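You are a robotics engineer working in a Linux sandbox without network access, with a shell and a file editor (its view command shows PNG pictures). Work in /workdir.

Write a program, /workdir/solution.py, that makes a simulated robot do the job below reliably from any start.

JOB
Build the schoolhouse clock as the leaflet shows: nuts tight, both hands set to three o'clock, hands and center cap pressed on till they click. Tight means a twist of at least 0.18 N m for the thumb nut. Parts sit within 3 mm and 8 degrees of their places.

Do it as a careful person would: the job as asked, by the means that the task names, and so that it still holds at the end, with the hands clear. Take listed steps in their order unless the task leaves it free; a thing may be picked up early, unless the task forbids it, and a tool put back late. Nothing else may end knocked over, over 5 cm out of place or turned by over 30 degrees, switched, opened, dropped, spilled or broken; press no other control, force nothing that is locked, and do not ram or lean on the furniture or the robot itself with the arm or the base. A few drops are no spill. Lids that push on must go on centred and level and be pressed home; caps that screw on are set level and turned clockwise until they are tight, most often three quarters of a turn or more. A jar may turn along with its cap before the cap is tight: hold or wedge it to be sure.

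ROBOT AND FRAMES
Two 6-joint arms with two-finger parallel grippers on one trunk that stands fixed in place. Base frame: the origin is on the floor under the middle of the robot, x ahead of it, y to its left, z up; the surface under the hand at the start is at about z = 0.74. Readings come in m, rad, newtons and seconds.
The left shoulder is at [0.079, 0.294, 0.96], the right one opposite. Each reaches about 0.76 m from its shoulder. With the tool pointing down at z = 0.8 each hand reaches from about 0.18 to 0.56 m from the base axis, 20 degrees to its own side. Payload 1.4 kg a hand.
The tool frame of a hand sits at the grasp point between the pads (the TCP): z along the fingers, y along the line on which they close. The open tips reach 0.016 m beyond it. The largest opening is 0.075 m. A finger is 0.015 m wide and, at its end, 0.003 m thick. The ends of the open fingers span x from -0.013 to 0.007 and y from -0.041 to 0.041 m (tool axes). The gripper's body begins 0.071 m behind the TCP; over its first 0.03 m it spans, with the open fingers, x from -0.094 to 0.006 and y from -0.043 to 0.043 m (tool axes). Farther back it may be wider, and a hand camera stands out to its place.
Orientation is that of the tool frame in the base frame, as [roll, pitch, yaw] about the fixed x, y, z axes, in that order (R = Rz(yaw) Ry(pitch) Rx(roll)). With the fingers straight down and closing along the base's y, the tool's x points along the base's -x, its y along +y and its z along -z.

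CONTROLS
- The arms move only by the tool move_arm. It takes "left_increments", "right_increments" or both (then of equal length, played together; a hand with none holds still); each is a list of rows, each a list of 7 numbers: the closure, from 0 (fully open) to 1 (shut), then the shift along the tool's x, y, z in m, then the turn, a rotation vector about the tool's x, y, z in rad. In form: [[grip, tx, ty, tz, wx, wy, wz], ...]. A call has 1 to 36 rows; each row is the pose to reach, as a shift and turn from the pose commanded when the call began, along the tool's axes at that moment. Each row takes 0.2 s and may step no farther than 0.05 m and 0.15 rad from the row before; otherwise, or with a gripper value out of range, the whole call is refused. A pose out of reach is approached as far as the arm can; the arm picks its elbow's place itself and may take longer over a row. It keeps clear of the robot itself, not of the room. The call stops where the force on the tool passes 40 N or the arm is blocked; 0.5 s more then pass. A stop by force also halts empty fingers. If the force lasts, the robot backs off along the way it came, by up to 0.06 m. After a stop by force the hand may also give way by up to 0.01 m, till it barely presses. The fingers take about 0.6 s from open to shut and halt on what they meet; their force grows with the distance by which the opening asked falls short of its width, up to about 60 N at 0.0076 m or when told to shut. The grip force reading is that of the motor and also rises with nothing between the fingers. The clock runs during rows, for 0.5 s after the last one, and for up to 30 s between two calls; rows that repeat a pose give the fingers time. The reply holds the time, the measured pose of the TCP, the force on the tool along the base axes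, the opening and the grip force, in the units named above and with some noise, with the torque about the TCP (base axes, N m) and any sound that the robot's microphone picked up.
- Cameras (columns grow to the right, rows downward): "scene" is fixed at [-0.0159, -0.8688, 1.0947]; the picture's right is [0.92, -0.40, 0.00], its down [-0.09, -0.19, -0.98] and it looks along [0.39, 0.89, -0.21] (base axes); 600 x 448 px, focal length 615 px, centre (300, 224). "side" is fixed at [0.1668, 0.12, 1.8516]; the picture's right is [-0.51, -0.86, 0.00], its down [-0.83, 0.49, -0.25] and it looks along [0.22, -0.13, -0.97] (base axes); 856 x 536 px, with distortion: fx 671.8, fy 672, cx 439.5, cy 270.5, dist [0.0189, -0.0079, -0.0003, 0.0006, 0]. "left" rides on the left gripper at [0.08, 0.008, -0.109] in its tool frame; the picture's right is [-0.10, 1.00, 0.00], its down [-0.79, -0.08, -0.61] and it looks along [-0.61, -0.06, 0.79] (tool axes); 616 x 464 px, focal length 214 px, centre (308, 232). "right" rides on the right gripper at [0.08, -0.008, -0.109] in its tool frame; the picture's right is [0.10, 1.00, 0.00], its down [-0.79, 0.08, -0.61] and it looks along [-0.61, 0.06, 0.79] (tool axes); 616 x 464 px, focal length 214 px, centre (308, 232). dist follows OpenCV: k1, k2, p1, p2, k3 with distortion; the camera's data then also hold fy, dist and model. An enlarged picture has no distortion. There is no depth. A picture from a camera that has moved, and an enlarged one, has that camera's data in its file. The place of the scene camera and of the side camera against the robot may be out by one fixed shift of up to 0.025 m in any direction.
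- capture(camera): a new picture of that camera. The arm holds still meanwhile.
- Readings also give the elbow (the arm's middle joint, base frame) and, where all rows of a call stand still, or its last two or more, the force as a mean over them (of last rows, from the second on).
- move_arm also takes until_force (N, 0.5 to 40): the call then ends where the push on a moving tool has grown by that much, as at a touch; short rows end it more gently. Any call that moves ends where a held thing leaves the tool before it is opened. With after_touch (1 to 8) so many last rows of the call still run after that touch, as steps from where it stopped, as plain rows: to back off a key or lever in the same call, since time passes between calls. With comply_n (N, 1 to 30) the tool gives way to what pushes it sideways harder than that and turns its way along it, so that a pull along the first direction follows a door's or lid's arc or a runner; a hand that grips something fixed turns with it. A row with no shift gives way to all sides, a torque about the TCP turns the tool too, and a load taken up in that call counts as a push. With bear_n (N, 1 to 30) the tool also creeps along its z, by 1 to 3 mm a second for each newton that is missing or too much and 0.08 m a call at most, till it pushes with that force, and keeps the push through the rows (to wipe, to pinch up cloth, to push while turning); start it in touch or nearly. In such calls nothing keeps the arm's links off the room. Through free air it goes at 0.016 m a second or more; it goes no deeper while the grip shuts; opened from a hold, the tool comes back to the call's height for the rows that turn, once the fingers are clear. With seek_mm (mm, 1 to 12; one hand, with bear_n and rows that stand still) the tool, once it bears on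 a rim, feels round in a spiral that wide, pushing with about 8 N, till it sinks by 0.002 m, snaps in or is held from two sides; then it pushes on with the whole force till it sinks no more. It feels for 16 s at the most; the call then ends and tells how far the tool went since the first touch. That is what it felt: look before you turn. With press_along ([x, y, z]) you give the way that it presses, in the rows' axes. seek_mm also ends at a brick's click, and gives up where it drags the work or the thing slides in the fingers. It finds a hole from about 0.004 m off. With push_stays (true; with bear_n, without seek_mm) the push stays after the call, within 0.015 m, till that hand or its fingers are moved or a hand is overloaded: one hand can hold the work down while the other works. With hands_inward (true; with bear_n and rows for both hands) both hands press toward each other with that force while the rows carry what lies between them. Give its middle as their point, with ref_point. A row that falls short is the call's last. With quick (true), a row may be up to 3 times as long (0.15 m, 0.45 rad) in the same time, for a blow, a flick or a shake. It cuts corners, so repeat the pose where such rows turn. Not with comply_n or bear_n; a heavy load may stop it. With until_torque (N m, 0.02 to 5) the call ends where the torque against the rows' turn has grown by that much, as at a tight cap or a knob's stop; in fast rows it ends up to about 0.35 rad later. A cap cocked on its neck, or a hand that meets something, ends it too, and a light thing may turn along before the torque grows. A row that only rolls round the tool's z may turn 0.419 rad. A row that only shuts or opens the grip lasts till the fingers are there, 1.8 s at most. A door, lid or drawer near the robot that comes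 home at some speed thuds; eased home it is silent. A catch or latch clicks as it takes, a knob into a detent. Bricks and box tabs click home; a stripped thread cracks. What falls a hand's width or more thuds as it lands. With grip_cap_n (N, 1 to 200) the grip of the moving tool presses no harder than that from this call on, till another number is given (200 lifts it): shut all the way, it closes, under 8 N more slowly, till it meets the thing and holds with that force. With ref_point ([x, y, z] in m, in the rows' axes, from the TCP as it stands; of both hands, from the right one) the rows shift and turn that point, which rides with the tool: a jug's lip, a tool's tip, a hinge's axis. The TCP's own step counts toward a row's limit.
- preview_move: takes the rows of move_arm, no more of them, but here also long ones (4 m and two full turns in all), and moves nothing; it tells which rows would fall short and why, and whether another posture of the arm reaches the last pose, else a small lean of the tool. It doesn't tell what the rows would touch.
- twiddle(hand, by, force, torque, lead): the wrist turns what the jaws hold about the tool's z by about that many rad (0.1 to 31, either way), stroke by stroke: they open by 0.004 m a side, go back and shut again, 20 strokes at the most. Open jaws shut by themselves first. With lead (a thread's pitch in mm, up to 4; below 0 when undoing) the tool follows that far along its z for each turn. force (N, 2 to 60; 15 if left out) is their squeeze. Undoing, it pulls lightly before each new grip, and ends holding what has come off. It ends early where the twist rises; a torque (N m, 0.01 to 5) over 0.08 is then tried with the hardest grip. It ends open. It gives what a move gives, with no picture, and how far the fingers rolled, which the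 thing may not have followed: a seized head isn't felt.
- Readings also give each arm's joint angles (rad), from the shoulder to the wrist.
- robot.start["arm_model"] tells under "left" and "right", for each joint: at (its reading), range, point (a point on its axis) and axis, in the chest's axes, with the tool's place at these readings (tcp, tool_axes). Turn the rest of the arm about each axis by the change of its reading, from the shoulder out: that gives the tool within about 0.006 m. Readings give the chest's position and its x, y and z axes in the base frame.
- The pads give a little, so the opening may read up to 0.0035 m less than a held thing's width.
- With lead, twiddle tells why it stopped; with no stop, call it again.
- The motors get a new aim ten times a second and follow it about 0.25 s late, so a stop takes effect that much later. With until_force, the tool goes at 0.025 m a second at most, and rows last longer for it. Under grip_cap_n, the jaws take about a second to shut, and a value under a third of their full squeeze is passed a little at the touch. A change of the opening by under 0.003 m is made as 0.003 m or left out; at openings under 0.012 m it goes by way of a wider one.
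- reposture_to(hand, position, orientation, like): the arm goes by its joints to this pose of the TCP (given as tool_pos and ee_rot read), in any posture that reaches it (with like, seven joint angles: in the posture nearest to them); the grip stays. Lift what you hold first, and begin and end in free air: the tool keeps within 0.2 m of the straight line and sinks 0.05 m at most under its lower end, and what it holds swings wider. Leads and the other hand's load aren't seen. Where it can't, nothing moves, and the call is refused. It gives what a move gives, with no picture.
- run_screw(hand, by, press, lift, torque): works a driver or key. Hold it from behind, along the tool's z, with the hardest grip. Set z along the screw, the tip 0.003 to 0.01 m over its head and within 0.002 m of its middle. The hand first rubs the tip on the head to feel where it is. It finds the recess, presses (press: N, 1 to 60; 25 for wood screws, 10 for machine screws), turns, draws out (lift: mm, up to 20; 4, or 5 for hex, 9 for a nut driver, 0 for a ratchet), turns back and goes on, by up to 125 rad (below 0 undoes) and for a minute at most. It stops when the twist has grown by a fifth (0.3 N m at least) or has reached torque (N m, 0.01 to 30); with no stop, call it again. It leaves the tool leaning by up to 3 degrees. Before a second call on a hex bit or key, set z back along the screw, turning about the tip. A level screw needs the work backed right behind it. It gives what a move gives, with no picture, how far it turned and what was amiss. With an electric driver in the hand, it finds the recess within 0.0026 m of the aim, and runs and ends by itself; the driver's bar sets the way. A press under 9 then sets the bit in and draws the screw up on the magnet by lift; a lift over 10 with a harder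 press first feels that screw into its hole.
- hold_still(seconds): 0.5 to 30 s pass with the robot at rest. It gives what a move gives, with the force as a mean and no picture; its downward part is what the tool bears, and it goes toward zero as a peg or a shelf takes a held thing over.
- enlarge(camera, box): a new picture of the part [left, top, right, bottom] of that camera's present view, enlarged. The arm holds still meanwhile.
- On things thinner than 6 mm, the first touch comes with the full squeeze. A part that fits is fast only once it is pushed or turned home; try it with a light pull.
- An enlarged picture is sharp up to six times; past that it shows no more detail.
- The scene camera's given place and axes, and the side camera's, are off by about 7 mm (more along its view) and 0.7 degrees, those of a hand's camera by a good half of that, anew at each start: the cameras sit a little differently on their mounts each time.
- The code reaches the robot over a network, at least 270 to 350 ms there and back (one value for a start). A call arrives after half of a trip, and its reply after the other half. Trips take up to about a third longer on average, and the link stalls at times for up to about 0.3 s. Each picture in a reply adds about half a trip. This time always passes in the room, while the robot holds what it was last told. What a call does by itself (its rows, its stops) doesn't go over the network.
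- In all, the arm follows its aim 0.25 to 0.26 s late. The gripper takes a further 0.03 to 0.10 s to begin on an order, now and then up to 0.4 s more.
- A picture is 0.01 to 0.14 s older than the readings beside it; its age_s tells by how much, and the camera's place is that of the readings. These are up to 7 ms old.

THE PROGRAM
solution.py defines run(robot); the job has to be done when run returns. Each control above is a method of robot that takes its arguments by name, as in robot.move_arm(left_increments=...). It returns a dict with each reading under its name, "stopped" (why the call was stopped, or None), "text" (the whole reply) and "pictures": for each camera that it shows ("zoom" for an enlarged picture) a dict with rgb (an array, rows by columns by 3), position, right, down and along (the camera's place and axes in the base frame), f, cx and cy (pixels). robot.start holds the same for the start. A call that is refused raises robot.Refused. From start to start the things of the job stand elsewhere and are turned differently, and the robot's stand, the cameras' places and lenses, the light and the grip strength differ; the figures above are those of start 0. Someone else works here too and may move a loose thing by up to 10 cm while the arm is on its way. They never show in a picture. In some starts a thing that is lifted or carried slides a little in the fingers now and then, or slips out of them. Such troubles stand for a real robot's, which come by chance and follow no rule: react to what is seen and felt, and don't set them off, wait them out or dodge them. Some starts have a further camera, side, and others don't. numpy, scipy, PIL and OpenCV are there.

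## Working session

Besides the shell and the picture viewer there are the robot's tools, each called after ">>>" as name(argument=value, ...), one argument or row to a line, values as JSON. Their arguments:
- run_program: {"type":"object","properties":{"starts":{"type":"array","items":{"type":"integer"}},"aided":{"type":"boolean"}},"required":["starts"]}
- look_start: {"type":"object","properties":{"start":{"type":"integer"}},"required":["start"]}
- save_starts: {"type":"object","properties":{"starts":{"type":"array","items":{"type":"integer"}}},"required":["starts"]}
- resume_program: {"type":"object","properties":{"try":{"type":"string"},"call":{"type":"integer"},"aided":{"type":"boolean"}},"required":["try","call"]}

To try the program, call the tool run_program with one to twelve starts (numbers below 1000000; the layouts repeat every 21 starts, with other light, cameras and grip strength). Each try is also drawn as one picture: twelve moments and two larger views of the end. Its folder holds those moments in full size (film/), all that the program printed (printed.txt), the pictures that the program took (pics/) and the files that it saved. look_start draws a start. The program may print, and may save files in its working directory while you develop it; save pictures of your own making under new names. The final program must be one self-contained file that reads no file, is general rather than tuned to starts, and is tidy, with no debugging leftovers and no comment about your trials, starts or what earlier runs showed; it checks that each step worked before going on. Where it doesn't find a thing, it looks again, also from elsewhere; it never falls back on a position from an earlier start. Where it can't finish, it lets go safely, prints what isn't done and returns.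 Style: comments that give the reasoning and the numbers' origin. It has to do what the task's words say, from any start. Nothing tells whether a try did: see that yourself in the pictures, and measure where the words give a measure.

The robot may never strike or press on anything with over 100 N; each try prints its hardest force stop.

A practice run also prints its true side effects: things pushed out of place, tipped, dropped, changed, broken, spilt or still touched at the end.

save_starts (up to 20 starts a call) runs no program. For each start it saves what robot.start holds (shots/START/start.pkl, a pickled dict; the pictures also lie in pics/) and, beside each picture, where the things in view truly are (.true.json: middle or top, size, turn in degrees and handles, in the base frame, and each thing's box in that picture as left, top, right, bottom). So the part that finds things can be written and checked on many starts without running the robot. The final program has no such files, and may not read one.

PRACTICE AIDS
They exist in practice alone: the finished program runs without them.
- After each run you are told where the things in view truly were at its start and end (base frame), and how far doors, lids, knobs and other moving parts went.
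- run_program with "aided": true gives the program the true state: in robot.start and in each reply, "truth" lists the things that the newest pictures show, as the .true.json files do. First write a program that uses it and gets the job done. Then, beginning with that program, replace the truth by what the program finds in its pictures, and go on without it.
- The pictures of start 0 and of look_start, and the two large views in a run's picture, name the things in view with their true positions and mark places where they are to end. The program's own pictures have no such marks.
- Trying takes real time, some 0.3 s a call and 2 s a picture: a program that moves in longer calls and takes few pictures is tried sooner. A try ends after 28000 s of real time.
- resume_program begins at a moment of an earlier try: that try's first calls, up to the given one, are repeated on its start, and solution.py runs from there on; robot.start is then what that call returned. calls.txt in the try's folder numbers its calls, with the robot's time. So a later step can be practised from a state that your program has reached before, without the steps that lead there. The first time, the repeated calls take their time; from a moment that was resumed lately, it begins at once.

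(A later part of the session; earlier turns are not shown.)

```bash
cd /workdir; cat src/a_base.py src/b_models.py src/j_job.py
```

```text
"""Build the schoolhouse clock."""
import re
from contextlib import suppress

import cv2
import numpy as np
from scipy import ndimage
from scipy.optimize import least_squares
from scipy.spatial.distance import cdist
from scipy.spatial.transform import Rotation

inv = np.linalg.inv
norm = np.linalg.norm
MM = 1e-3
DEG = np.pi / 180


class Trouble(Exception):
    """A step did not work out; the caller may look again and retry."""


# ---------------------------------------------------------------- geometry

def rot(vector):
    return Rotation.from_rotvec(vector).as_matrix()


def rotvec(R):
    return Rotation.from_matrix(R).as_rotvec()


def about(axis, angle):
    """Rotation about a frame axis (0, 1, 2); angle may be an array."""
    angle = np.asarray(angle, float)
    i, j = (axis + 1) % 3, (axis + 2) % 3
    R = np.zeros(angle.shape + (3, 3))
    R[..., axis, axis] = 1
    R[..., i, i] = R[..., j, j] = np.cos(angle)
    R[..., j, i] = np.sin(angle)
    R[..., i, j] = -np.sin(angle)
    return R


def pose(R=np.eye(3), p=(0, 0, 0)):
    """4 x 4 pose(s) from rotation(s) and position(s)."""
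    R, p = np.asarray(R, float), np.asarray(p, float)
    T = np.zeros(np.broadcast_shapes(R.shape[:-2], p.shape[:-1]) + (4, 4))
    T[..., :3, :3], T[..., :3, 3], T[..., 3, 3] = R, p, 1
    return T


def shift(x=0.0, y=0.0, z=0.0):
    return pose(p=(x, y, z))


def spin(angle):
    return pose(about(2, angle))


def apply(T, points):
    return np.asarray(points) @ T[:3, :3].T + T[:3, 3]


def twist(T):
    return np.r_[T[:3, 3], rotvec(T[:3, :3])]


def untwist(x):
    return pose(rot(x[3:]), x[:3])


def wrap(angle):
    return (angle + np.pi) % (2 * np.pi) - np.pi


def yaw_of(T):
    return np.arctan2(T[1, 0], T[0, 0])


def flat(T):
    """The pose with its z axis set upright."""
    return pose(about(2, yaw_of(T)), T[:3, 3])


# -------------------------------------------------------------- kinematics
# Link sizes and joint ranges are those of robot.start["arm_model"].  The six
# angles here are base yaw, shoulder, elbow, wrist pitch, wrist side tilt and
# roll, with the same sense for both arms.

DOWN = np.diag([-1.0, 1.0, -1.0])      # fingers down, closing along y
UPPER_ARM = 0.264
FOREARM = np.array([0.245, 0, 0.060])
WRIST_DROP = 0.074                     # pitch axis to the wrist's centre
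WRIST_TO_TCP = np.array([0.044, 0, 0.1663])
FULL_STRETCH = UPPER_ARM + norm(FOREARM)
LOWEST = np.array([-2.58, -1.535, 0.24, -1.535, -1.535, -2.059])
HIGHEST = np.array([2.58, 2.059, 3.054, 1.535, 1.535, 2.059])


def forward(base, q):
    """Pose of the TCP for six joint angles."""
    elbow = q[1] + q[2] - np.pi / 2
    pitch = elbow + q[3] - np.pi / 2
    wrist = ((0.02, 0, 0) + about(1, q[1]) @ (0, 0, UPPER_ARM)
             + about(1, elbow) @ FOREARM + about(1, pitch) @ (0, 0, -WRIST_DROP))
    R = about(2, q[0]) @ about(1, pitch) @ about(0, q[4]) @ about(2, q[5]) @ DOWN
    return pose(R, base + about(2, q[0]) @ wrist + R @ WRIST_TO_TCP)


def inverse(base, T):
    """Joint angles for TCP pose(s), and the stretch (m) that is left."""
    R = T[..., :3, :3]
    wrist = T[..., :3, 3] - R @ WRIST_TO_TCP - base
    yaw = np.arctan2(wrist[..., 1], wrist[..., 0])
    M = about(2, -yaw) @ R @ DOWN
    pitch = np.arctan2(M[..., 0, 2], M[..., 2, 2])
    x = np.hypot(wrist[..., 0], wrist[..., 1]) - 0.02 + WRIST_DROP * np.sin(pitch)
    z = wrist[..., 2] + WRIST_DROP * np.cos(pitch)
    span = np.hypot(x, z)
    cosine = (UPPER_ARM ** 2 + span ** 2 - FOREARM @ FOREARM) / (2 * UPPER_ARM * span)
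    shoulder = np.pi / 2 - np.arctan2(z, x) - np.arccos(np.clip(cosine, -1, 1))
    elbow = np.arctan2(FOREARM[2], FOREARM[0]) - np.arctan2(
        z - UPPER_ARM * np.cos(shoulder), x - UPPER_ARM * np.sin(shoulder))
    q = np.stack([yaw, shoulder, elbow - shoulder + np.pi / 2, pitch - elbow + np.pi / 2,
                  -np.arcsin(np.clip(M[..., 1, 2], -1, 1)),
                  np.arctan2(M[..., 1, 0], M[..., 1, 1])], -1)
    return q, FULL_STRETCH - span


def tool_axes(yaw, tilt=0.0):
    """Fingers down, leaning by tilt so that they point towards azimuth yaw."""
    return about(2, yaw) @ about(1, -np.asarray(tilt, float)) @ DOWN


# ------------------------------------------------------------------ shapes
# A shape is a list of convex pieces (corner points, material), bottom first,
# so that painting them in order gives the view from above.  Sizes are in mm,
# measured in enlarged pictures of the kit.  The origin is under the bore; on
# the back and the dial +y is twelve o'clock and +x three o'clock.

def circle(diameter, z, centre=(0, 0), corners=48):
    a = np.arange(corners) * 2 * np.pi / corners
    r = diameter / 2 * (1 + (np.pi / corners) ** 2 / 3)     # same mean radius
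    return np.c_[centre[0] + r * np.cos(a), centre[1] + r * np.sin(a),
                 np.full(corners, z)] * MM


def cylinder(diameter, z0, z1, chamfer=0.0, centre=(0, 0)):
    return np.vstack([circle(diameter, z0, centre), circle(diameter, z1 - chamfer, centre),
                      circle(diameter - 2 * chamfer, z1, centre)])


def prism(corners, z0, z1):
    return np.array([(x, y, z) for z in (z0, z1) for x, y in corners]) * MM


def wheel(teeth, root, tip, widths, height):
    """The root disc and the teeth; widths are at a tooth's foot, middle, tip."""
    radii = (root / 2 - 0.5, (root + tip) / 4, tip / 2)
    tooth = prism([(r, s * w / 2) for r, w in zip(radii, widths) for s in (-1, 1)], 0, height)
    return [tooth @ about(2, 2 * np.pi * k / teeth) for k in range(teeth)] + [
        cylinder(root, 0, height)]


def clock_hand(hub, stem, neck, barb, tip):
    return [prism([(x, s * stem / 2) for x in (hub / 2 - 2, neck) for s in (-1, 1)], 0, 2.65),
            prism([(neck, -barb / 2), (tip, 0), (neck, barb / 2)], 0, 2.65),
            cylinder(hub, 0, 8.3, 0.55)]


def coloured(pieces, material):
    return [(piece, material) for piece in pieces]


def moved(shape, T):
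    return [(apply(T, piece), material) for piece, material in shape]


POSTS = ((0, 84.7), (57.5, -57.5), (-57.5, -57.5))
SHORT_PIN = (32.25, 0)
PLATE_TOP, POST_TOP, STUD_TOP, SHORT_PIN_TOP, LONG_PIN_TOP = 8.1, 24.2, 34.8, 23.4, 61.2
DIAL_TOP = 4.0

BACK_PLATE = coloured([prism([(-72.2, -72.3), (72.2, -72.3), (72.2, 63.6), (-72.2, 63.6)],
                             0, PLATE_TOP),
                       prism([(-78.3, 63.6), (78.3, 63.6), (0, 114.4)], 0, PLATE_TOP)], "wood")
BACK_POSTS = [(cylinder(15.9, PLATE_TOP, POST_TOP, 0, c), "post") for c in POSTS]
STUDS = [(cylinder(6, POST_TOP, STUD_TOP, 0.9, c), "steel") for c in POSTS]
PINS = [(cylinder(4.9, PLATE_TOP, SHORT_PIN_TOP, 0.8, SHORT_PIN), "steel"),
        (cylinder(5.9, PLATE_TOP, LONG_PIN_TOP, 0.9), "steel")]

SHAPES = {
    "back": BACK_PLATE + BACK_POSTS + STUDS + PINS,
    "minute gear": coloured(wheel(10, 12.2, 18.85, (2.2, 2.4, 0.7), 6.6)
                            + [cylinder(11.9, 6.6, 38), cylinder(9.8, 38, 45.95)], "yellow"),
    "double gear": coloured(wheel(30, 44.65, 51.15, (3.7, 2.45, 0.8), 6.05)
                            + [cylinder(13, 6, 15)], "green"),
    "hour gear": coloured(wheel(32, 47.8, 54.35, (3.7, 2.45, 0.85), 6.05)
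                          + [cylinder(21, 6, 22), cylinder(18.1, 22, 30.5, 0.5)], "blue"),
    "dial": [(prism([(-72.6, -72.6), (72.6, -72.6), (72.6, 62.2), (-72.6, 62.2)],
                    DIAL_TOP, DIAL_TOP), "red"),
             (prism([(-81.2, 62.2), (81.2, 62.2), (0, 114.9)], DIAL_TOP, DIAL_TOP), "roof"),
             # The printed face is a little taller than wide.
             (circle(126.8, DIAL_TOP, (0, -0.2)) * (1, 1.0334, 1), "yellow"),
             (circle(122.2, DIAL_TOP, (0, -0.2)) * (1, 1.0334, 1), "white"),
             (cylinder(50, DIAL_TOP, 12), "unseen")],
    "nut": [(cylinder(25.9, 0, 10, 0.4), "dark")],
    "hour hand": coloured(clock_hand(27, 9.05, 26.35, 14.95, 39.3), "red"),
    "minute hand": coloured(clock_hand(19.95, 6.3, 44.55, 12.25, 57.4), "blue"),
    "cap": [(cylinder(17.1, 0, 10.4, 2.0), "yellow")],
}

# What stands out of the dial once the gears are on, in the back's frame.  The
# hour gear's tube is blue on blue there and shows no edge.
AXLE = [(cylinder(18.1, 36.6, 45, 0.5), "unseen"),
        (cylinder(11.9, 45, 46.1), "yellow"), (cylinder(9.8, 46.1, 54.05), "yellow"),
        (cylinder(5.9, 54.05, LONG_PIN_TOP, 0.9), "unseen")]

TIP_Z = 0.016      # the fingers' ends, along the tool's z


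def finger_shape(opening):
    """Both fingers and the gripper's body, in the tool frame."""
    shape = []
    for side in (-1, 1):
        def section(z, rear, front_thickness, rear_thickness):
            x, y = 6.5 + 0.0094 * (16 - z), opening / MM / 2 + 0.028 * (16 - z)
            return [(x, side * y, z), (x, side * (y + front_thickness), z),
                    (rear, side * y, z), (rear, side * (y + rear_thickness), z)]
        end, knee = section(16, -6.0, 2.96, 2.96), section(-10.2, -28.0, 6.73, 6.73)
        middle = section(-30, -41.6, 14.2, 11.4)
        root = section(-50, -94, 24, 24) + section(-71, -94, 27, 27)
        shape += [(np.array(end + knee) * MM, "dark"), (np.array(knee + middle) * MM, "dark"),
                  (np.array(middle + root) * MM, "unseen")]
    body = [(x, y) for x in (-94, 7) for y in (-52, 52)]
    return shape + [(prism(body, -101, -68), "unseen"),
                    (cylinder(84, -150, -101, 0, (-44, 0)), "unseen")]


# --------------------------------------------------------------------- job

TRIES = 5


class Job(Builder):
    """The leaflet's steps in their order, each begun afresh after a mishap."""

    def get_clear(self, arm):
        """Stop pushing, let go of what is on the clock, and lift the hand."""
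        arm.ease()
        if arm.load and (arm.load.seat is not None or not arm.holds(arm.load)):
            arm.load = None
        if arm.load is None and arm.opening == 0:
            arm.set_fingers(arm.width + 0.01)
        low = TABLE + 0.11 - arm.tool[2, 3]
        if low > 0:
            arm.rise(min(low, 0.06))
        if arm.astray:
            arm.reset_aim()

    def recover(self):
        """Get back to empty hands at rest, and to knowing where everything is."""
        arms = sorted(self.arms, key=lambda arm: arm.load is None)
        for arm in arms:
            self.get_clear(arm)
        for arm in arms:
            self.rest(arm)
        if self.room is None:
            return
        for arm in arms:
            self.watch(arm, False)
        self.search()
        for arm in arms:
            if arm.load:
                self.put(arm, self.plan_parking(arm))

    def attempt(self, step, *arguments):
        self.shunned = []
        for tries in range(1, TRIES + 1):
            try:
                if tries > 1:
                    self.recover()
                return step(*arguments)
            except Trouble as trouble:
                log("TROUBLE", trouble)  #dev
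                print("trouble:", round(NOW[0]), trouble)  #dev
                if tries == TRIES:
                    raise

    def fit(self, part):
        """One step of the leaflet; the clock is first brought to its station."""
        if self.station is None or norm(self.back.pose[:2, 3] - self.station) > 0.025:
            if all(other.seat is None for other in self.parts):
                self.set_up()
            elif self.dial.done:
                self.slide_clock(pose(on_table(self.back.pose)[:3, :3], np.r_[self.station, TABLE]))
        if part.name == "nut":
            self.fit_nut()
        else:
            self.fit_part(part)

    def finish(self):
        """Pressing the cap on may have turned the hands, so they are read once more."""
        hour, minute = self.parts[-3:-1]
        if not minute.done:
            self.fit_part(minute)
        arm, _ = self.visit(self.parts[-1])
        minute.done = False
        self.inspect(arm, minute)
        hour.done = abs(yaw_of(self.see_fitted(arm, hour))) < 8 * DEG
        for arm in self.arms:
            self.rest(arm)

    def build(self, first=0):
        if self.room is None:
            self.attempt(self.survey)
            checkpoint(self, -1)  #dev
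        for k, part in enumerate(self.parts[2:5] + [self.dial] + self.parts[5:]):
            if k >= first:
                checkpoint(self, k)  #dev
                self.attempt(self.fit, part)
        checkpoint(self, 10)  #dev
        self.attempt(self.finish)

    def give_up(self):
        """Set down what is held and get clear, as far as that still works."""
        for arm in self.arms:
            with suppress(Trouble):
                self.get_clear(arm)
        for arm in sorted(self.arms, key=lambda arm: arm.load is not None):
            with suppress(Trouble):
                if arm.load:
                    self.put(arm, self.plan_parking(arm))
                self.rest(arm)


def run(robot):
    robot = Counted(robot)  #dev
    job = Job(robot)
    try:
        job.build()
    except Trouble as trouble:
        print("Given up:", trouble)
        job.give_up()
    undone = [part.name for part in job.parts[1:] if not part.done]
    print("Not done: " + ", ".join(undone) if undone else "The clock is built.")
```

```bash
cd /workdir; cat src/g_bench.py src/c_vision.py
```

```text
# ------------------------------------------------------------------- bench

KIT = ("back", "dial", "minute gear", "double gear", "hour gear", "nut", "nut", "nut",
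       "hour hand", "minute hand", "cap")
# Arguments of outlook().  The first three show the whole table, the others are
# for a second look.  All are swung inward, since a wall may be 50 mm beside a shoulder.
OUTLOOKS = ((0.6, 0.26, 0.3, 0.24), (0.55, 0.42, 0.6, 0.22), (0.2, 0.24, 0.3, 0.26),
            (0.3, 0.36, 0.45, 0.2), (0.8, 0.34, 0.3, 0.17), (0.3, 0.22, 0, 0.17),
            (0.5, 0.5, 0.7, 0.18))
# Roll, tilt and distance of the views of the back that calibrate an arm.
POSTURES = ((0, 0.35, 0.28), (1.3, 0.25, 0.17), (-1.3, 0.25, 0.17), (0, 0, 0.12), (0.5, 0.7, 0.2))
# How far (m, rad) a pose may be from its guess: before calibration, and after.
UNSURE = (0.02, 0.02, 0.02, 0.06, 0.06, 0.15)
LYING = (0.01, 0.01, 0.002, 0.004, 0.004, 0.3)


def extent(name):
    return norm(corners(SHAPES[name], np.eye(4))[:, :2], axis=1).max()


def on_table(T):
    return pose(about(2, yaw_of(T)), (T[0, 3], T[1, 3], TABLE))


class Part:
    def __init__(self, name):
        self.name, self.shape = name, SHAPES[name]
        self.pose = None       # where it lies loose; None if not known, held or fitted
        self.origin = None     # where it lay before it was picked up
        self.seat = None       # once it is on the back, its pose there
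        self.fast = False      # it has clicked, or is screwed tight
        self.done = False      # and it has been seen to sit right
        self.strokes = 0       # how often a nut has been turned


class Bench:
    """The arms, and all that is known of what lies on the table."""

    def __init__(self, robot):
        self.arms = [Arm(robot, "left"), Arm(robot, "right")]
        self.arms[0].partner, self.arms[1].partner = self.arms[::-1]
        self.parts = [Part(name) for name in KIT]
        self.back, self.dial = self.parts[:2]
        self.room = None

    def placed(self):
        """Each part that is not in a hand or missing, with its pose."""
        return ([(part, part.pose) for part in self.parts if part.pose is not None]
                + [(part, self.back.pose @ part.seat) for part in self.parts
                   if part.seat is not None and self.back.pose is not None])

    # Getting about

    def obstacles(self, without=(), axis=None, resting=False):
        """All but the parts without and the pieces that stand on the vertical axis.

        resting supposes the other hand at rest, wherever it is now.
        """
        pieces = [piece for part, T in self.placed() if part not in without
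                  for piece, _ in moved(part.shape, T)
                  if axis is None or norm(piece.mean(0)[:2] - axis[:2]) > 0.005]
        columns = [arm.base - (0, 0, down) for arm in self.arms for down in (0, 0.06)]
        robot = {}
        for arm in self.arms:
            other = arm.partner
            # A plan must also leave room to come down under the waiting hand.
            poses = [other.home, shift(z=-0.05) @ other.home] if resting else [other.tool]
            centres, radii = hand_balls(other.opening)
            # The robot refuses to bring its arms closer than about 25 mm.
            robot[arm] = (np.vstack([apply(T, centres) for T in poses] + columns),
                          np.r_[np.tile(radii + 0.025, len(poses)), [0.06] * len(columns)])
        return Obstacles(self.room, pieces, robot)

    def go(self, arm, T, opening=None):
        """Travel to T by the lowest way that keeps clear of everything."""
        if self.room is None:
            return arm.travel([T], opening)
        obstacles, start, best = self.obstacles(), arm.tool, (-np.inf, None)
        widest = max(arm.width, opening or 0)
        load = np.zeros((1, 3)) if arm.load is None else corners(arm.load.shape, arm.held)[::3]

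        def raised(T, height):
            lowest = apply(T, np.vstack([load, [(0, 0, TIP_Z)]]))[:, 2].min()
            return arm.above(T, max(TABLE + height - lowest, 0))

        def routes():
            yield [T]
            # The wrist rolls on the way; where that hits something, at the end or the start.
            for roll in (None, arm.joints(start)[5], arm.joints(T)[5]):
                for height in (0.04, 0.06, 0.085, 0.11, 0.15, 0.2):
                    A, B = raised(start, height), raised(T, height)
                    rolled = [] if roll is None else [
                        raised(forward(arm.base, np.r_[arm.joints(P)[:5], roll]), height)
                        for P in (A, B)]
                    yield [A, *rolled, B, T]

        for stops in routes():
            poses = np.array([start] + [arm.actual(aim) for aim in arm.route(stops)])
            points = carried(poses, load)
            room = np.minimum.reduce([obstacles.clearance(arm, poses, widest),
                                      obstacles.distance(arm, points).min(1),
                                      points[..., 2].min(1) - TABLE])
            # In full flight the arm sags and cuts corners by up to 15 mm.
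            needed = np.minimum.reduce([
                room[end] - 0.002 + 0.4 * norm(poses[:, :3, 3] - poses[end, :3, 3], axis=1)
                for end in (0, -1)]).clip(max=0.02)
            touches = room.min() < min(room[0], room[-1], 0.004) - 0.002
            best = max(best, ((room - needed).min() - touches, stops), key=lambda option: option[0])
            if best[1] is stops: self.why = (arm, poses, room, needed, obstacles, widest, points)  #dev
            if best[0] >= 0:
                break
        log("go", arm.side, len(best[1] or ()), best[0] * 1e3, mm(T))  #dev
        if best[0] < -1 and T is not arm.home:
            raise Trouble("there is no clear way")
        arm.travel(best[1], opening, 1 if best[0] > -0.004 else 0.4)

    def rest(self, arm):
        if norm(arm.tool[:3, 3] - arm.home[:3, 3]) > 0.04:
            self.go(arm, arm.home)

    # Finding things

    def survey(self):
        """Calibrate both arms, find the parts and map the table."""
        for arm in self.arms:
            self.rest(arm)
        calibration, views = Calibration(self.arms), []
        for arm in self.arms:
            self.calibrate(arm, calibration)
            self.rest(arm)
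        for arm in self.arms:
            for T in [outlook(arm, *where) for where in OUTLOOKS[2::-1]] + [arm.home]:
                self.go(arm, T)
                views.append(self.spot(arm, self.parts, 0.75))
        for _ in range(2):
            self.search()
            self.room = Room(views, [(part.shape, T) for part, T in self.placed()],
                             self.back.pose[:3, 3])
            for part, T in self.placed():
                if not self.room.surrounds(part.name, T):
                    log("false", part.name, mm(T))  #dev
                    part.pose = None
        self.search()
        self.views = views  #dev
        self.spread_homes()

    def spread_homes(self):
        """Let each hand wait as far from the other as the walls allow."""
        for arm in self.arms:
            for inward in np.arange(0, 0.7, 0.05):
                arm.home = outlook(arm, inward, *HOME)
                if self.room.off_walls(apply(arm.home, hand_balls(FULL_OPENING)[0])).min() > 0.05:
                    break

    def calibrate(self, arm, calibration):
        """Look at the fingers, and at the back in five postures."""
        mounted, count = False, 0
        for where in OUTLOOKS:
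            self.go(arm, outlook(arm, *where))
            whole = arm.look()
            guesses = [place_in(whole, "back", T, 0.05, UNSURE) for T in blobs(whole, "back")]
            guess, share = max(guesses + [(None, 0)], key=lambda guess: guess[1])
            log("back?", share, len(guesses))  #dev
            if share > 0.6:
                break
        else:
            raise Trouble("the clock's back is nowhere to be seen")
        for roll, tilt, distance in POSTURES * 2:
            self.go(arm, lookout(arm, apply(guess, (0, 0.015, 0)), roll, tilt, distance))
            mounted = mounted or find_mount(arm)
            view = arm.look(corners(self.back.shape, guess), 1.5)
            T, share = place_in(view, "back", guess, 0.05, UNSURE, (0, -0.1, 0.1))
            snap("back", view, (self.back.shape, T))  #dev
            log("posture", share, mm(T))  #dev
            if share > 0.6:
                guess = self.back.pose = on_table(calibration.add(arm, T))
                count += 1
            if count >= len(POSTURES) and mounted:
                log("flaws", arm.flaws * 1e3, calibration.misfit(np.r_[self.arms[0].flaws, self.arms[1].flaws])[20:].std())  #dev
                return
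        raise Trouble(f"the {arm.side} hand's camera could not be calibrated")

    def missing(self, parts):
        return [part for part in parts if part.pose is None and part.seat is None
                and all(arm.load is not part for arm in self.arms)]

    def look(self, arm, points=None, margin=1.25):
        """A picture in which the arm's load and the other hand are masked."""
        view, other = arm.look(points, margin), arm.partner
        if arm.load:
            view.hide(arm.load.shape, arm.tool @ arm.held)
        # A hand that pushes is bent by some millimetres, so its fingers are taken wider.
        view.hide([piece for piece in finger_shape(other.width) + finger_shape(other.width + 0.012)
                   if apply(inv(view.T) @ other.tool, piece[0])[:, 2].min() > 0.02], other.tool)
        return view

    def spot(self, arm, parts, needed, whole=None):
        """From where the arm is, look for those of the parts that are missing."""
        whole = whole or self.look(arm)
        bare = bare_pixels(whole, whole.on_plane(whole.centre, TABLE))
        for name in dict.fromkeys(part.name for part in self.missing(parts)):
            missing = [part for part in self.missing(parts) if part.name == name]
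            shape, steps = self.clock_shape() if name == "back" else SHAPES[name], LOOKS[name][1]
            coarse = whole if name in LARGE + ("nut",) else whole.vivid()
            for T in blobs(coarse, "dial" if name == "back" and self.dial.seat is not None else name):
                if not missing or any(
                        norm(T[:2, 3] - at[:2, 3]) < (1.7 if part.name == name else 0.6)
                        * extent(part.name) for part, at in self.placed()):
                    continue
                # The leaflet shows the same parts, but without table round them.
                uv = whole.pixels(apply(T, circle(2 * extent(name) / MM + 16, 0)))
                u, v = uv[whole.inside(uv)].astype(int).T
                if (bare is not None and bare[v, u].sum() < 0.25 * len(uv)
                        or self.room and not self.room.surrounds(name, T)):
                    continue
                T, score = match(coarse, shape, T, 0.015 + 0.3 * extent(name),
                                 np.arange(steps) * 2 * np.pi / steps)
                if score > 0.1:
                    view = self.look(arm, corners(shape, T), 1.6)
                    T, share = place_in(view, name, T, 0.01, LYING, shape=shape)
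                    log("spot", name, score, share, mm(T))  #dev
                    snap("spot" + name, view, (shape, T))  #dev
                    if share > needed - 0.1 * (name in LARGE):
                        missing.pop(0).pose = on_table(T)
        return whole

    def search(self):
        """Look from many places, less strictly the second time, till no part is missing."""
        for needed in (0.75, 0.66):
            for arm in self.arms:
                for where in OUTLOOKS:
                    if not self.missing(self.parts):
                        return
                    self.rest(arm.partner)
                    self.go(arm, outlook(arm, *where))
                    self.spot(arm, self.parts, needed)
        if self.missing(self.parts):
            raise Trouble("not found: " + ", ".join(p.name for p in self.missing(self.parts)))

    def watch(self, arm, complain=True):
        """Make sure that no loose part in view has been moved."""
        whole, gone = self.look(arm), {}
        for part, T in self.placed():
            uv = whole.pixels(corners(part.shape, T))
            if part.seat is not None or part is self.back or not whole.inside(uv, 10).all():
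                continue
            u, v = uv.astype(int).T
            if (whole.hidden[v, u].mean() < 0.2 and np.ptp(uv, axis=0).min() > 10
                    and match(whole, part.shape, T, 0.012)[1] < 0.1):
                gone[part], part.pose = T, None
        self.spot(arm, list(gone), 0.75, whole)
        shifted = [part.name for part, T in gone.items()
                   if part.pose is not None and norm(part.pose[:2, 3] - T[:2, 3]) > 0.015]
        for part in self.missing(gone):
            log("unseen", part.name)  #dev
            part.pose = gone[part]         # it may merely stand behind another
        if shifted and complain:
            raise Trouble("moved meanwhile: " + ", ".join(shifted))

    # Measuring closely

    def clock_shape(self):
        """The back, or the dial once that is on it, with the other fitted parts masking it."""
        shape = self.back.shape
        if self.dial.seat is not None:
            shape = moved(self.dial.shape, self.dial.seat) + coloured(
                [piece for piece, _ in STUDS], "unseen")
        return shape + [(corners(part.shape, part.seat), "unseen") for part in self.parts[2:]
                        if part.seat is not None]

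    def see_clock(self, arm, search=0.015):
        """Measure the clock's pose; it is known to within search (m)."""
        shape, T = self.clock_shape(), flat(self.back.pose)
        view = self.look(arm, corners(shape, T), 1.2)
        if search > 5 * MM:
            T, _ = match(view, shape, T, search, (0, -0.07, 0.07))
        T, share = fit(view, shape, T, (0.005, 0.005, 0.002, 0.002, 0.002, 0.1),
                       (30, 20, 12, 8, 4, 3, 2))
        snap("clock", view, (shape, T))  #dev
        log("clock", share, mm(T))  #dev
        if share < 0.4:
            self.back.pose = None
            raise Trouble("the clock is not where it was")
        self.back.pose = T

    def measure(self, view, part, T, search, sigma):
        """A part's pose from an enlarged picture, and the share of it that fits."""
        shape = self.clock_shape() if part is self.back else part.shape
        turns = (0, -0.15, 0.15) if LOOKS[part.name][1] > 1 else (0,)
        # Mostly the guess is right to a few pixels, and then no search can mislead.
        best = fit(view, shape, T, sigma, (8, 4, 3))
        if best[1] < 0.9:
            best = max(best, place_in(view, part.name, T, search, sigma, turns, shape),
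                       key=lambda result: result[1])
        snap(part.name, view, (shape, best[0]))  #dev
        return best

    def locate(self, arm, part, search):
        """Measure the pose of a loose part under the hand."""
        view = arm.look(corners(part.shape, part.pose), 1.3 + 2 * search / extent(part.name))
        T, share = self.measure(view, part, part.pose, search, LYING)
        log("locate", part.name, share, mm(T), "moved", (T - part.pose)[:3, 3] * 1e3)  #dev
        if share < 0.55:
            part.pose = None
            raise Trouble(f"the {part.name} is not where it was")
        part.pose = flat(T)

    def see_load(self, arm):
        """Measure how the part sits in the fingers, where it may have slid or tipped."""
        part, guess = arm.load, arm.tool @ arm.held
        if not arm.holds(part):
            raise Trouble(f"the {part.name} is not in the fingers")
        view = arm.look(corners(part.shape, guess), 1.7)
        T, share = self.measure(view, part, guess, 0.006, (0.003,) * 3 + (0.002, 0.002, 0.2))
        if share < 0.85:
            tipped, better = self.measure(view, part, T, 0.004, (0.003,) * 3 + (0.1, 0.1, 0.2))
            log("  tipped?", share, better, mm(inv(guess) @ tipped))  #dev
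            if better > share + 0.1:
                T, share = tipped, better
        # A middling fit is noisy, so it has to beat the pose that was known before.
        before = fit(view, part.shape, guess, (1e-6,) * 6, (3,))[1]
        log("load", part.name, share, before, arm.width * 1e3, "change", mm(inv(guess) @ T), "in tool", (inv(arm.tool) @ T)[:3, 3] * 1e3)  #dev
        if share > np.clip(before + 0.08, 0.55, 0.9):
            arm.held = inv(arm.tool) @ T


# ------------------------------------------------------------------ vision
# Hue, its tolerance (degrees), and the ranges of saturation and value of each
# material.  They are wide because every picture has its own exposure and cast.
MATERIALS = {
    "yellow": (52, 17, 0.50, 1.1, 50, 300), "green": (116, 50, 0.30, 1.1, 20, 300),
    "blue": (225, 18, 0.42, 1.1, 30, 300), "red": (358, 14, 0.40, 1.1, 45, 300),
    "wood": (37, 16, 0.18, 0.68, 60, 300), "post": (23, 9, 0.42, 0.85, 40, 235),
    "steel": (0, 999, -1, 0.30, 40, 300), "white": (0, 999, -1, 0.22, 130, 300),
    "roof": (222, 30, 0.18, 0.60, 35, 165), "dark": (0, 999, -1, 0.45, -20, 135),
}


def ramp(x, width):
    return np.clip(0.5 + x / width, 0, 1)


def likeness(material, rgb, bright=None):
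    """How much (0..1) pixels look like a material; dark is relative to bright."""
    hsv = cv2.cvtColor(np.ascontiguousarray(rgb, np.float32), cv2.COLOR_RGB2HSV)
    h, s, v = hsv[..., 0], hsv[..., 1], hsv[..., 2]
    hue, tolerance, s0, s1, v0, v1 = MATERIALS[material]
    if material == "dark":
        s = s * v / (v + 15)               # noise must not pass for colour
    like = (ramp(tolerance - np.abs((h - hue + 180) % 360 - 180), 6) * ramp(s - s0, 0.12)
            * ramp(s1 - s, 0.12) * ramp(v - v0, 20) * ramp(v1 - v, 30))
    if material == "dark":
        bright = np.percentile(v, 75) if bright is None else bright
        like = like * ramp(0.66 - v / np.maximum(bright, 70), 0.15)
    return like


def tints(rgb):
    """Logarithms of blue over red, of green over both, and of green; shade keeps the first two."""
    red, green, blue = np.log(cv2.GaussianBlur(np.float32(rgb), (0, 0), 1.3) + 4).transpose(2, 0, 1)
    return blue - red, green - (blue + red) / 2, green


def white_balance(rgb):
    """Gains that make the table, which fills most of this picture, a neutral grey."""
    tint, cast, level = tints(rgb)
    grey = (np.abs(tint) < 0.45) & (np.abs(cast) < 0.15) & (level > 4.4)
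    if grey.mean() < 0.1:
        return np.ones(3, np.float32)
    tint, cast = np.percentile(tint[grey], 65) - 0.03, np.median(cast[grey]) - 0.015
    return np.exp([tint / 2 + cast / 3, -2 * cast / 3, cast / 3 - tint / 2], dtype=np.float32)


def hull(uv):
    return cv2.convexHull(uv.astype(np.float32), returnPoints=False)[:, 0]


def paint(image, uv, value):
    corners = np.round(np.clip(uv[hull(uv)], -2e4, 2e4) * 16).astype(np.int32)
    cv2.fillConvexPoly(image, corners, value, 8, 4)


class View:
    """A picture, the camera's pose, and the pixels that the hand hides."""

    def __init__(self, rgb, f, centre, T):
        self.rgb, self.f, self.centre, self.T = rgb, f, np.asarray(centre, float), T
        self.height, self.width = rgb.shape[:2]
        self.hidden = np.zeros(rgb.shape[:2], np.uint8)

    def pixels(self, points):
        C = (np.asarray(points) - self.T[:3, 3]) @ self.T[:3, :3]
        return self.f * C[..., :2] / np.maximum(C[..., 2:], 1e-3) + self.centre

    def on_plane(self, uv, z):
        """The points at height z that these pixels look at."""
        uv = (np.asarray(uv, float) - self.centre) / self.f
        ray = np.concatenate([uv, np.ones(uv.shape[:-1] + (1,))], -1) @ self.T[:3, :3].T
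        return self.T[:3, 3] + ray * (z - self.T[2, 3]) / np.minimum(ray[..., 2:], -1e-3)

    def inside(self, uv, border=0):
        return ((uv >= border) & (uv <= (self.width - 1 - border,
                                         self.height - 1 - border))).all(-1)

    def labels(self, shape, T):
        """For each pixel, 1 + the index of the piece that is seen there."""
        image = np.zeros((self.height, self.width), np.uint8)
        for k, (piece, _) in enumerate(shape):
            paint(image, self.pixels(apply(T, piece)), k + 1)
        return image

    def hide(self, shape, T):
        """Mask what the shape covers, and 0.7 mm round it at the fingertips."""
        size = 2 * int(2 + 0.005 * self.f) + 1
        self.hidden |= cv2.dilate(self.labels(shape, T), np.ones((size, size))) > 0

    def vivid(self):
        """With stronger colours, since small things are washed out by the blur."""
        top = self.rgb.max(2, keepdims=True)
        view = View(np.maximum(top - 1.4 * (top - self.rgb), 0), self.f, self.centre, self.T)
        view.hidden = self.hidden
        return view

    def window(self, low, high, size):
        """The part between two pixel corners, scaled to about size pixels."""
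        x0, y0 = np.clip(low, 0, (self.width - 8, self.height - 8)).astype(int)
        x1, y1 = np.clip(high, (x0 + 8, y0 + 8), (self.width, self.height)).astype(int)
        scale = min(1.0, size / max(x1 - x0, y1 - y0))
        rgb = cv2.resize(self.rgb[y0:y1, x0:x1], None, fx=scale, fy=scale,
                         interpolation=cv2.INTER_AREA)
        view = View(rgb, self.f * scale, (self.centre - (x0, y0) + 0.5) * scale - 0.5, self.T)
        view.hidden = cv2.resize(self.hidden[y0:y1, x0:x1], rgb.shape[1::-1],
                                 interpolation=cv2.INTER_NEAREST)
        return view


def outline(view, shape, T, spacing=5.0):
    """Visible points where one material of the shape borders on another.

    Gives the points (shape frame), their outward normals in the picture, and
    their materials.
    """
    points, normals, index = [], [], []
    for k, (piece, material) in enumerate(shape):
        uv = view.pixels(apply(T, piece))
        a = hull(uv)
        b = np.roll(a, -1)
        side = uv[b] - uv[a]
        length = norm(side, axis=1) + 1e-9
        run = np.r_[0, np.cumsum(length)]
        if material == "unseen" or run[-1] > 2e4:
            continue
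        s = np.arange(spacing / 2, run[-1], spacing)
        e = np.searchsorted(run, s) - 1
        t = ((s - run[e]) / length[e])[:, None]
        points.append(piece[a[e]] * (1 - t) + piece[b[e]] * t)
        normals.append(np.c_[side[e, 1], -side[e, 0]] / length[e, None])
        index.append(np.full(len(s), k + 1))
    if not points:
        return np.zeros((0, 3)), np.zeros((0, 2)), np.zeros(0, str)
    points, normals, index = (np.concatenate(x) for x in (points, normals, index))
    uv = view.pixels(apply(T, points))
    keep = view.inside(uv, 4)
    points, normals, index, uv = points[keep], normals[keep], index[keep], uv[keep]

    def beside(image, distance):
        u, v = np.round(uv + distance * normals).astype(int).T
        return image[v, u]

    labels = view.labels(shape, T)
    materials = np.array([""] + [material for _, material in shape])
    outer = beside(labels, 2.5)
    keep = ((beside(labels, -1.5) == index) & (outer < index)
            & (materials[outer] != materials[index]) & (beside(view.hidden, 0) == 0))
    return points[keep], normals[keep], materials[index[keep]]


def find_edges(view, uv, normals, materials, reach):
    """Along each normal, the offset (px) at which its material ends."""
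    s = np.arange(-reach - 5, reach + 6.0)
    profile = 0
    for sideways in (-1, 0, 1):
        q = (uv + sideways * normals[:, ::-1] * (-1, 1))[:, None] + s[:, None] * normals[:, None]
        profile = profile + cv2.remap(view.rgb, q.astype(np.float32), None, cv2.INTER_LINEAR,
                                      borderMode=cv2.BORDER_REPLICATE) / 3
    gradient = np.gradient(profile, axis=1)
    slope = norm(gradient, axis=2)
    drop = np.zeros(slope.shape)
    for material in set(materials):
        rows = materials == material
        like = likeness(material, profile[rows], profile[rows].max((1, 2))[:, None])
        drop[rows] = sum(np.roll(like, k, 1) - np.roll(like, -k, 1) for k in (2, 3)) / 2
    peak = (slope >= np.roll(slope, 1, 1)) & (slope > np.roll(slope, -1, 1))
    score = np.maximum(drop, 0) * slope / (slope + 12) * (peak & (np.abs(s) <= reach))
    rows = np.arange(len(uv))
    k = np.argmax(score * np.exp(-0.7 * (s / reach) ** 2), 1)
    found = score[rows, k] > 0.08
    # The centroid of the gradient's peak places the edge to a tenth of a pixel.
    k, near = np.clip(k, 2, len(s) - 3), np.arange(-2, 3)
    weight = np.stack([(gradient[rows, k + j] * gradient[rows, k]).sum(1) for j in near], 1)
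    weight = np.maximum(weight - 0.25 * slope[rows, k, None] ** 2, 0)
    return s[k] + weight @ near / (weight.sum(1) + 1e-9), found


def fit(view, shape, T, sigma, reaches=(16, 8, 4, 3)):
    """Move the shape until its outline lies on the edges in the picture.

    sigma is how far the pose may differ from T, along and about its own axes;
    reaches say how far (px) edges are sought in each round.  Gives the pose
    and the share of the outline that was matched.
    """
    prior, stiffness = T, np.diag(1 / np.asarray(sigma, float) ** 2)
    for reach in reaches:
        points, normals, materials = outline(view, shape, T)
        if len(points) < 10:
            return T, 0.0
        uv = view.pixels(apply(T, points))
        offset, found = find_edges(view, uv, normals, materials, reach)
        if found.sum() < 10:
            return T, 0.0
        edges = (uv + offset[:, None] * normals)[found]
        points, normals = points[found], normals[found]
        for step in range(6):
            local = inv(view.T) @ T
            C = apply(local, points)
            errors = ((view.pixels(apply(T, points)) - edges) * normals).sum(1)
            g = np.c_[normals, -(normals * C[:, :2]).sum(1) / C[:, 2]] * view.f / C[:, 2:]
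            g = g @ local[:3, :3]
            jacobian = np.c_[g, np.cross(points, g)]
            # Wrong edges lose their weight as the scale shrinks to a pixel.
            weight = (1 + (errors / max(1.0, reach / 2 * 0.6 ** step)) ** 2) ** -2
            pull = jacobian.T @ (weight * errors) + stiffness @ twist(inv(prior) @ T)
            T = T @ untwist(-np.linalg.solve((jacobian.T * weight) @ jacobian + stiffness, pull))
    matched = np.abs(errors) < np.maximum(1.5, 0.3 * MM * view.f / C[:, 2])
    return T, float(matched.sum() / len(found))


def corners(shape, T):
    return apply(T, np.vstack([piece for piece, _ in shape]))


def match(view, shape, T, search, turns=(0.0,), plane=None):
    """Slide the shape's silhouette over the picture, by up to search (m).

    The shape stays in the plane with this normal (its own xy plane if None).
    Gives the best pose and its score: 1 where each material fills its place
    and ends there, 0 where nothing is seen, below 0 on bare table.
    """
    uv = view.pixels(np.vstack([corners(shape, T @ spin(a)) for a in turns[::4]]))
    middle = corners(shape, T).mean(0)
    pad = search * view.f / max(apply(inv(view.T), middle)[2], 0.05) + 0.1 * np.ptp(uv, axis=0)
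    size = min(260, 56 * (np.ptp(uv, axis=0) + 2 * pad).max() / np.ptp(uv, axis=0).max())
    part = view.window(uv.min(0) - pad, uv.max(0) + pad, size)
    reach = int(pad.max() * part.f / view.f) + 1
    materials = np.array([""] + [material for _, material in shape])
    evidence = {m: cv2.copyMakeBorder((2 * likeness(m, part.rgb) - 1) * (part.hidden == 0),
                                      *[reach] * 4, cv2.BORDER_CONSTANT, value=0)
                for m in set(materials) - {"", "unseen", "steel"}}
    best = (-np.inf, T, None)
    for angle in turns:
        seen, total, area = materials[part.labels(shape, T @ spin(angle))], 0, 1
        for material, image in evidence.items():
            inside = (seen == material).astype(np.float32)
            stencil = 2 * inside - cv2.dilate(inside, np.ones((7, 7)))
            total = total + cv2.matchTemplate(image.astype(np.float32), stencil, cv2.TM_CCORR)
            area += np.abs(stencil).sum()
        _, score, _, at = cv2.minMaxLoc(total / area)
        if score > best[0]:
            best = (score, T @ spin(angle), np.array(at) - reach)
    score, T, moved_by = best
    normal = T[:3, 2] if plane is None else plane
    ray = part.T[:3, :3] @ np.r_[(part.pixels(middle) + moved_by - part.centre) / part.f, 1]
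    point = part.T[:3, 3] + ray * ((middle - part.T[:3, 3]) @ normal) / (ray @ normal)
    return shift(*(point - middle)) @ T, score
```

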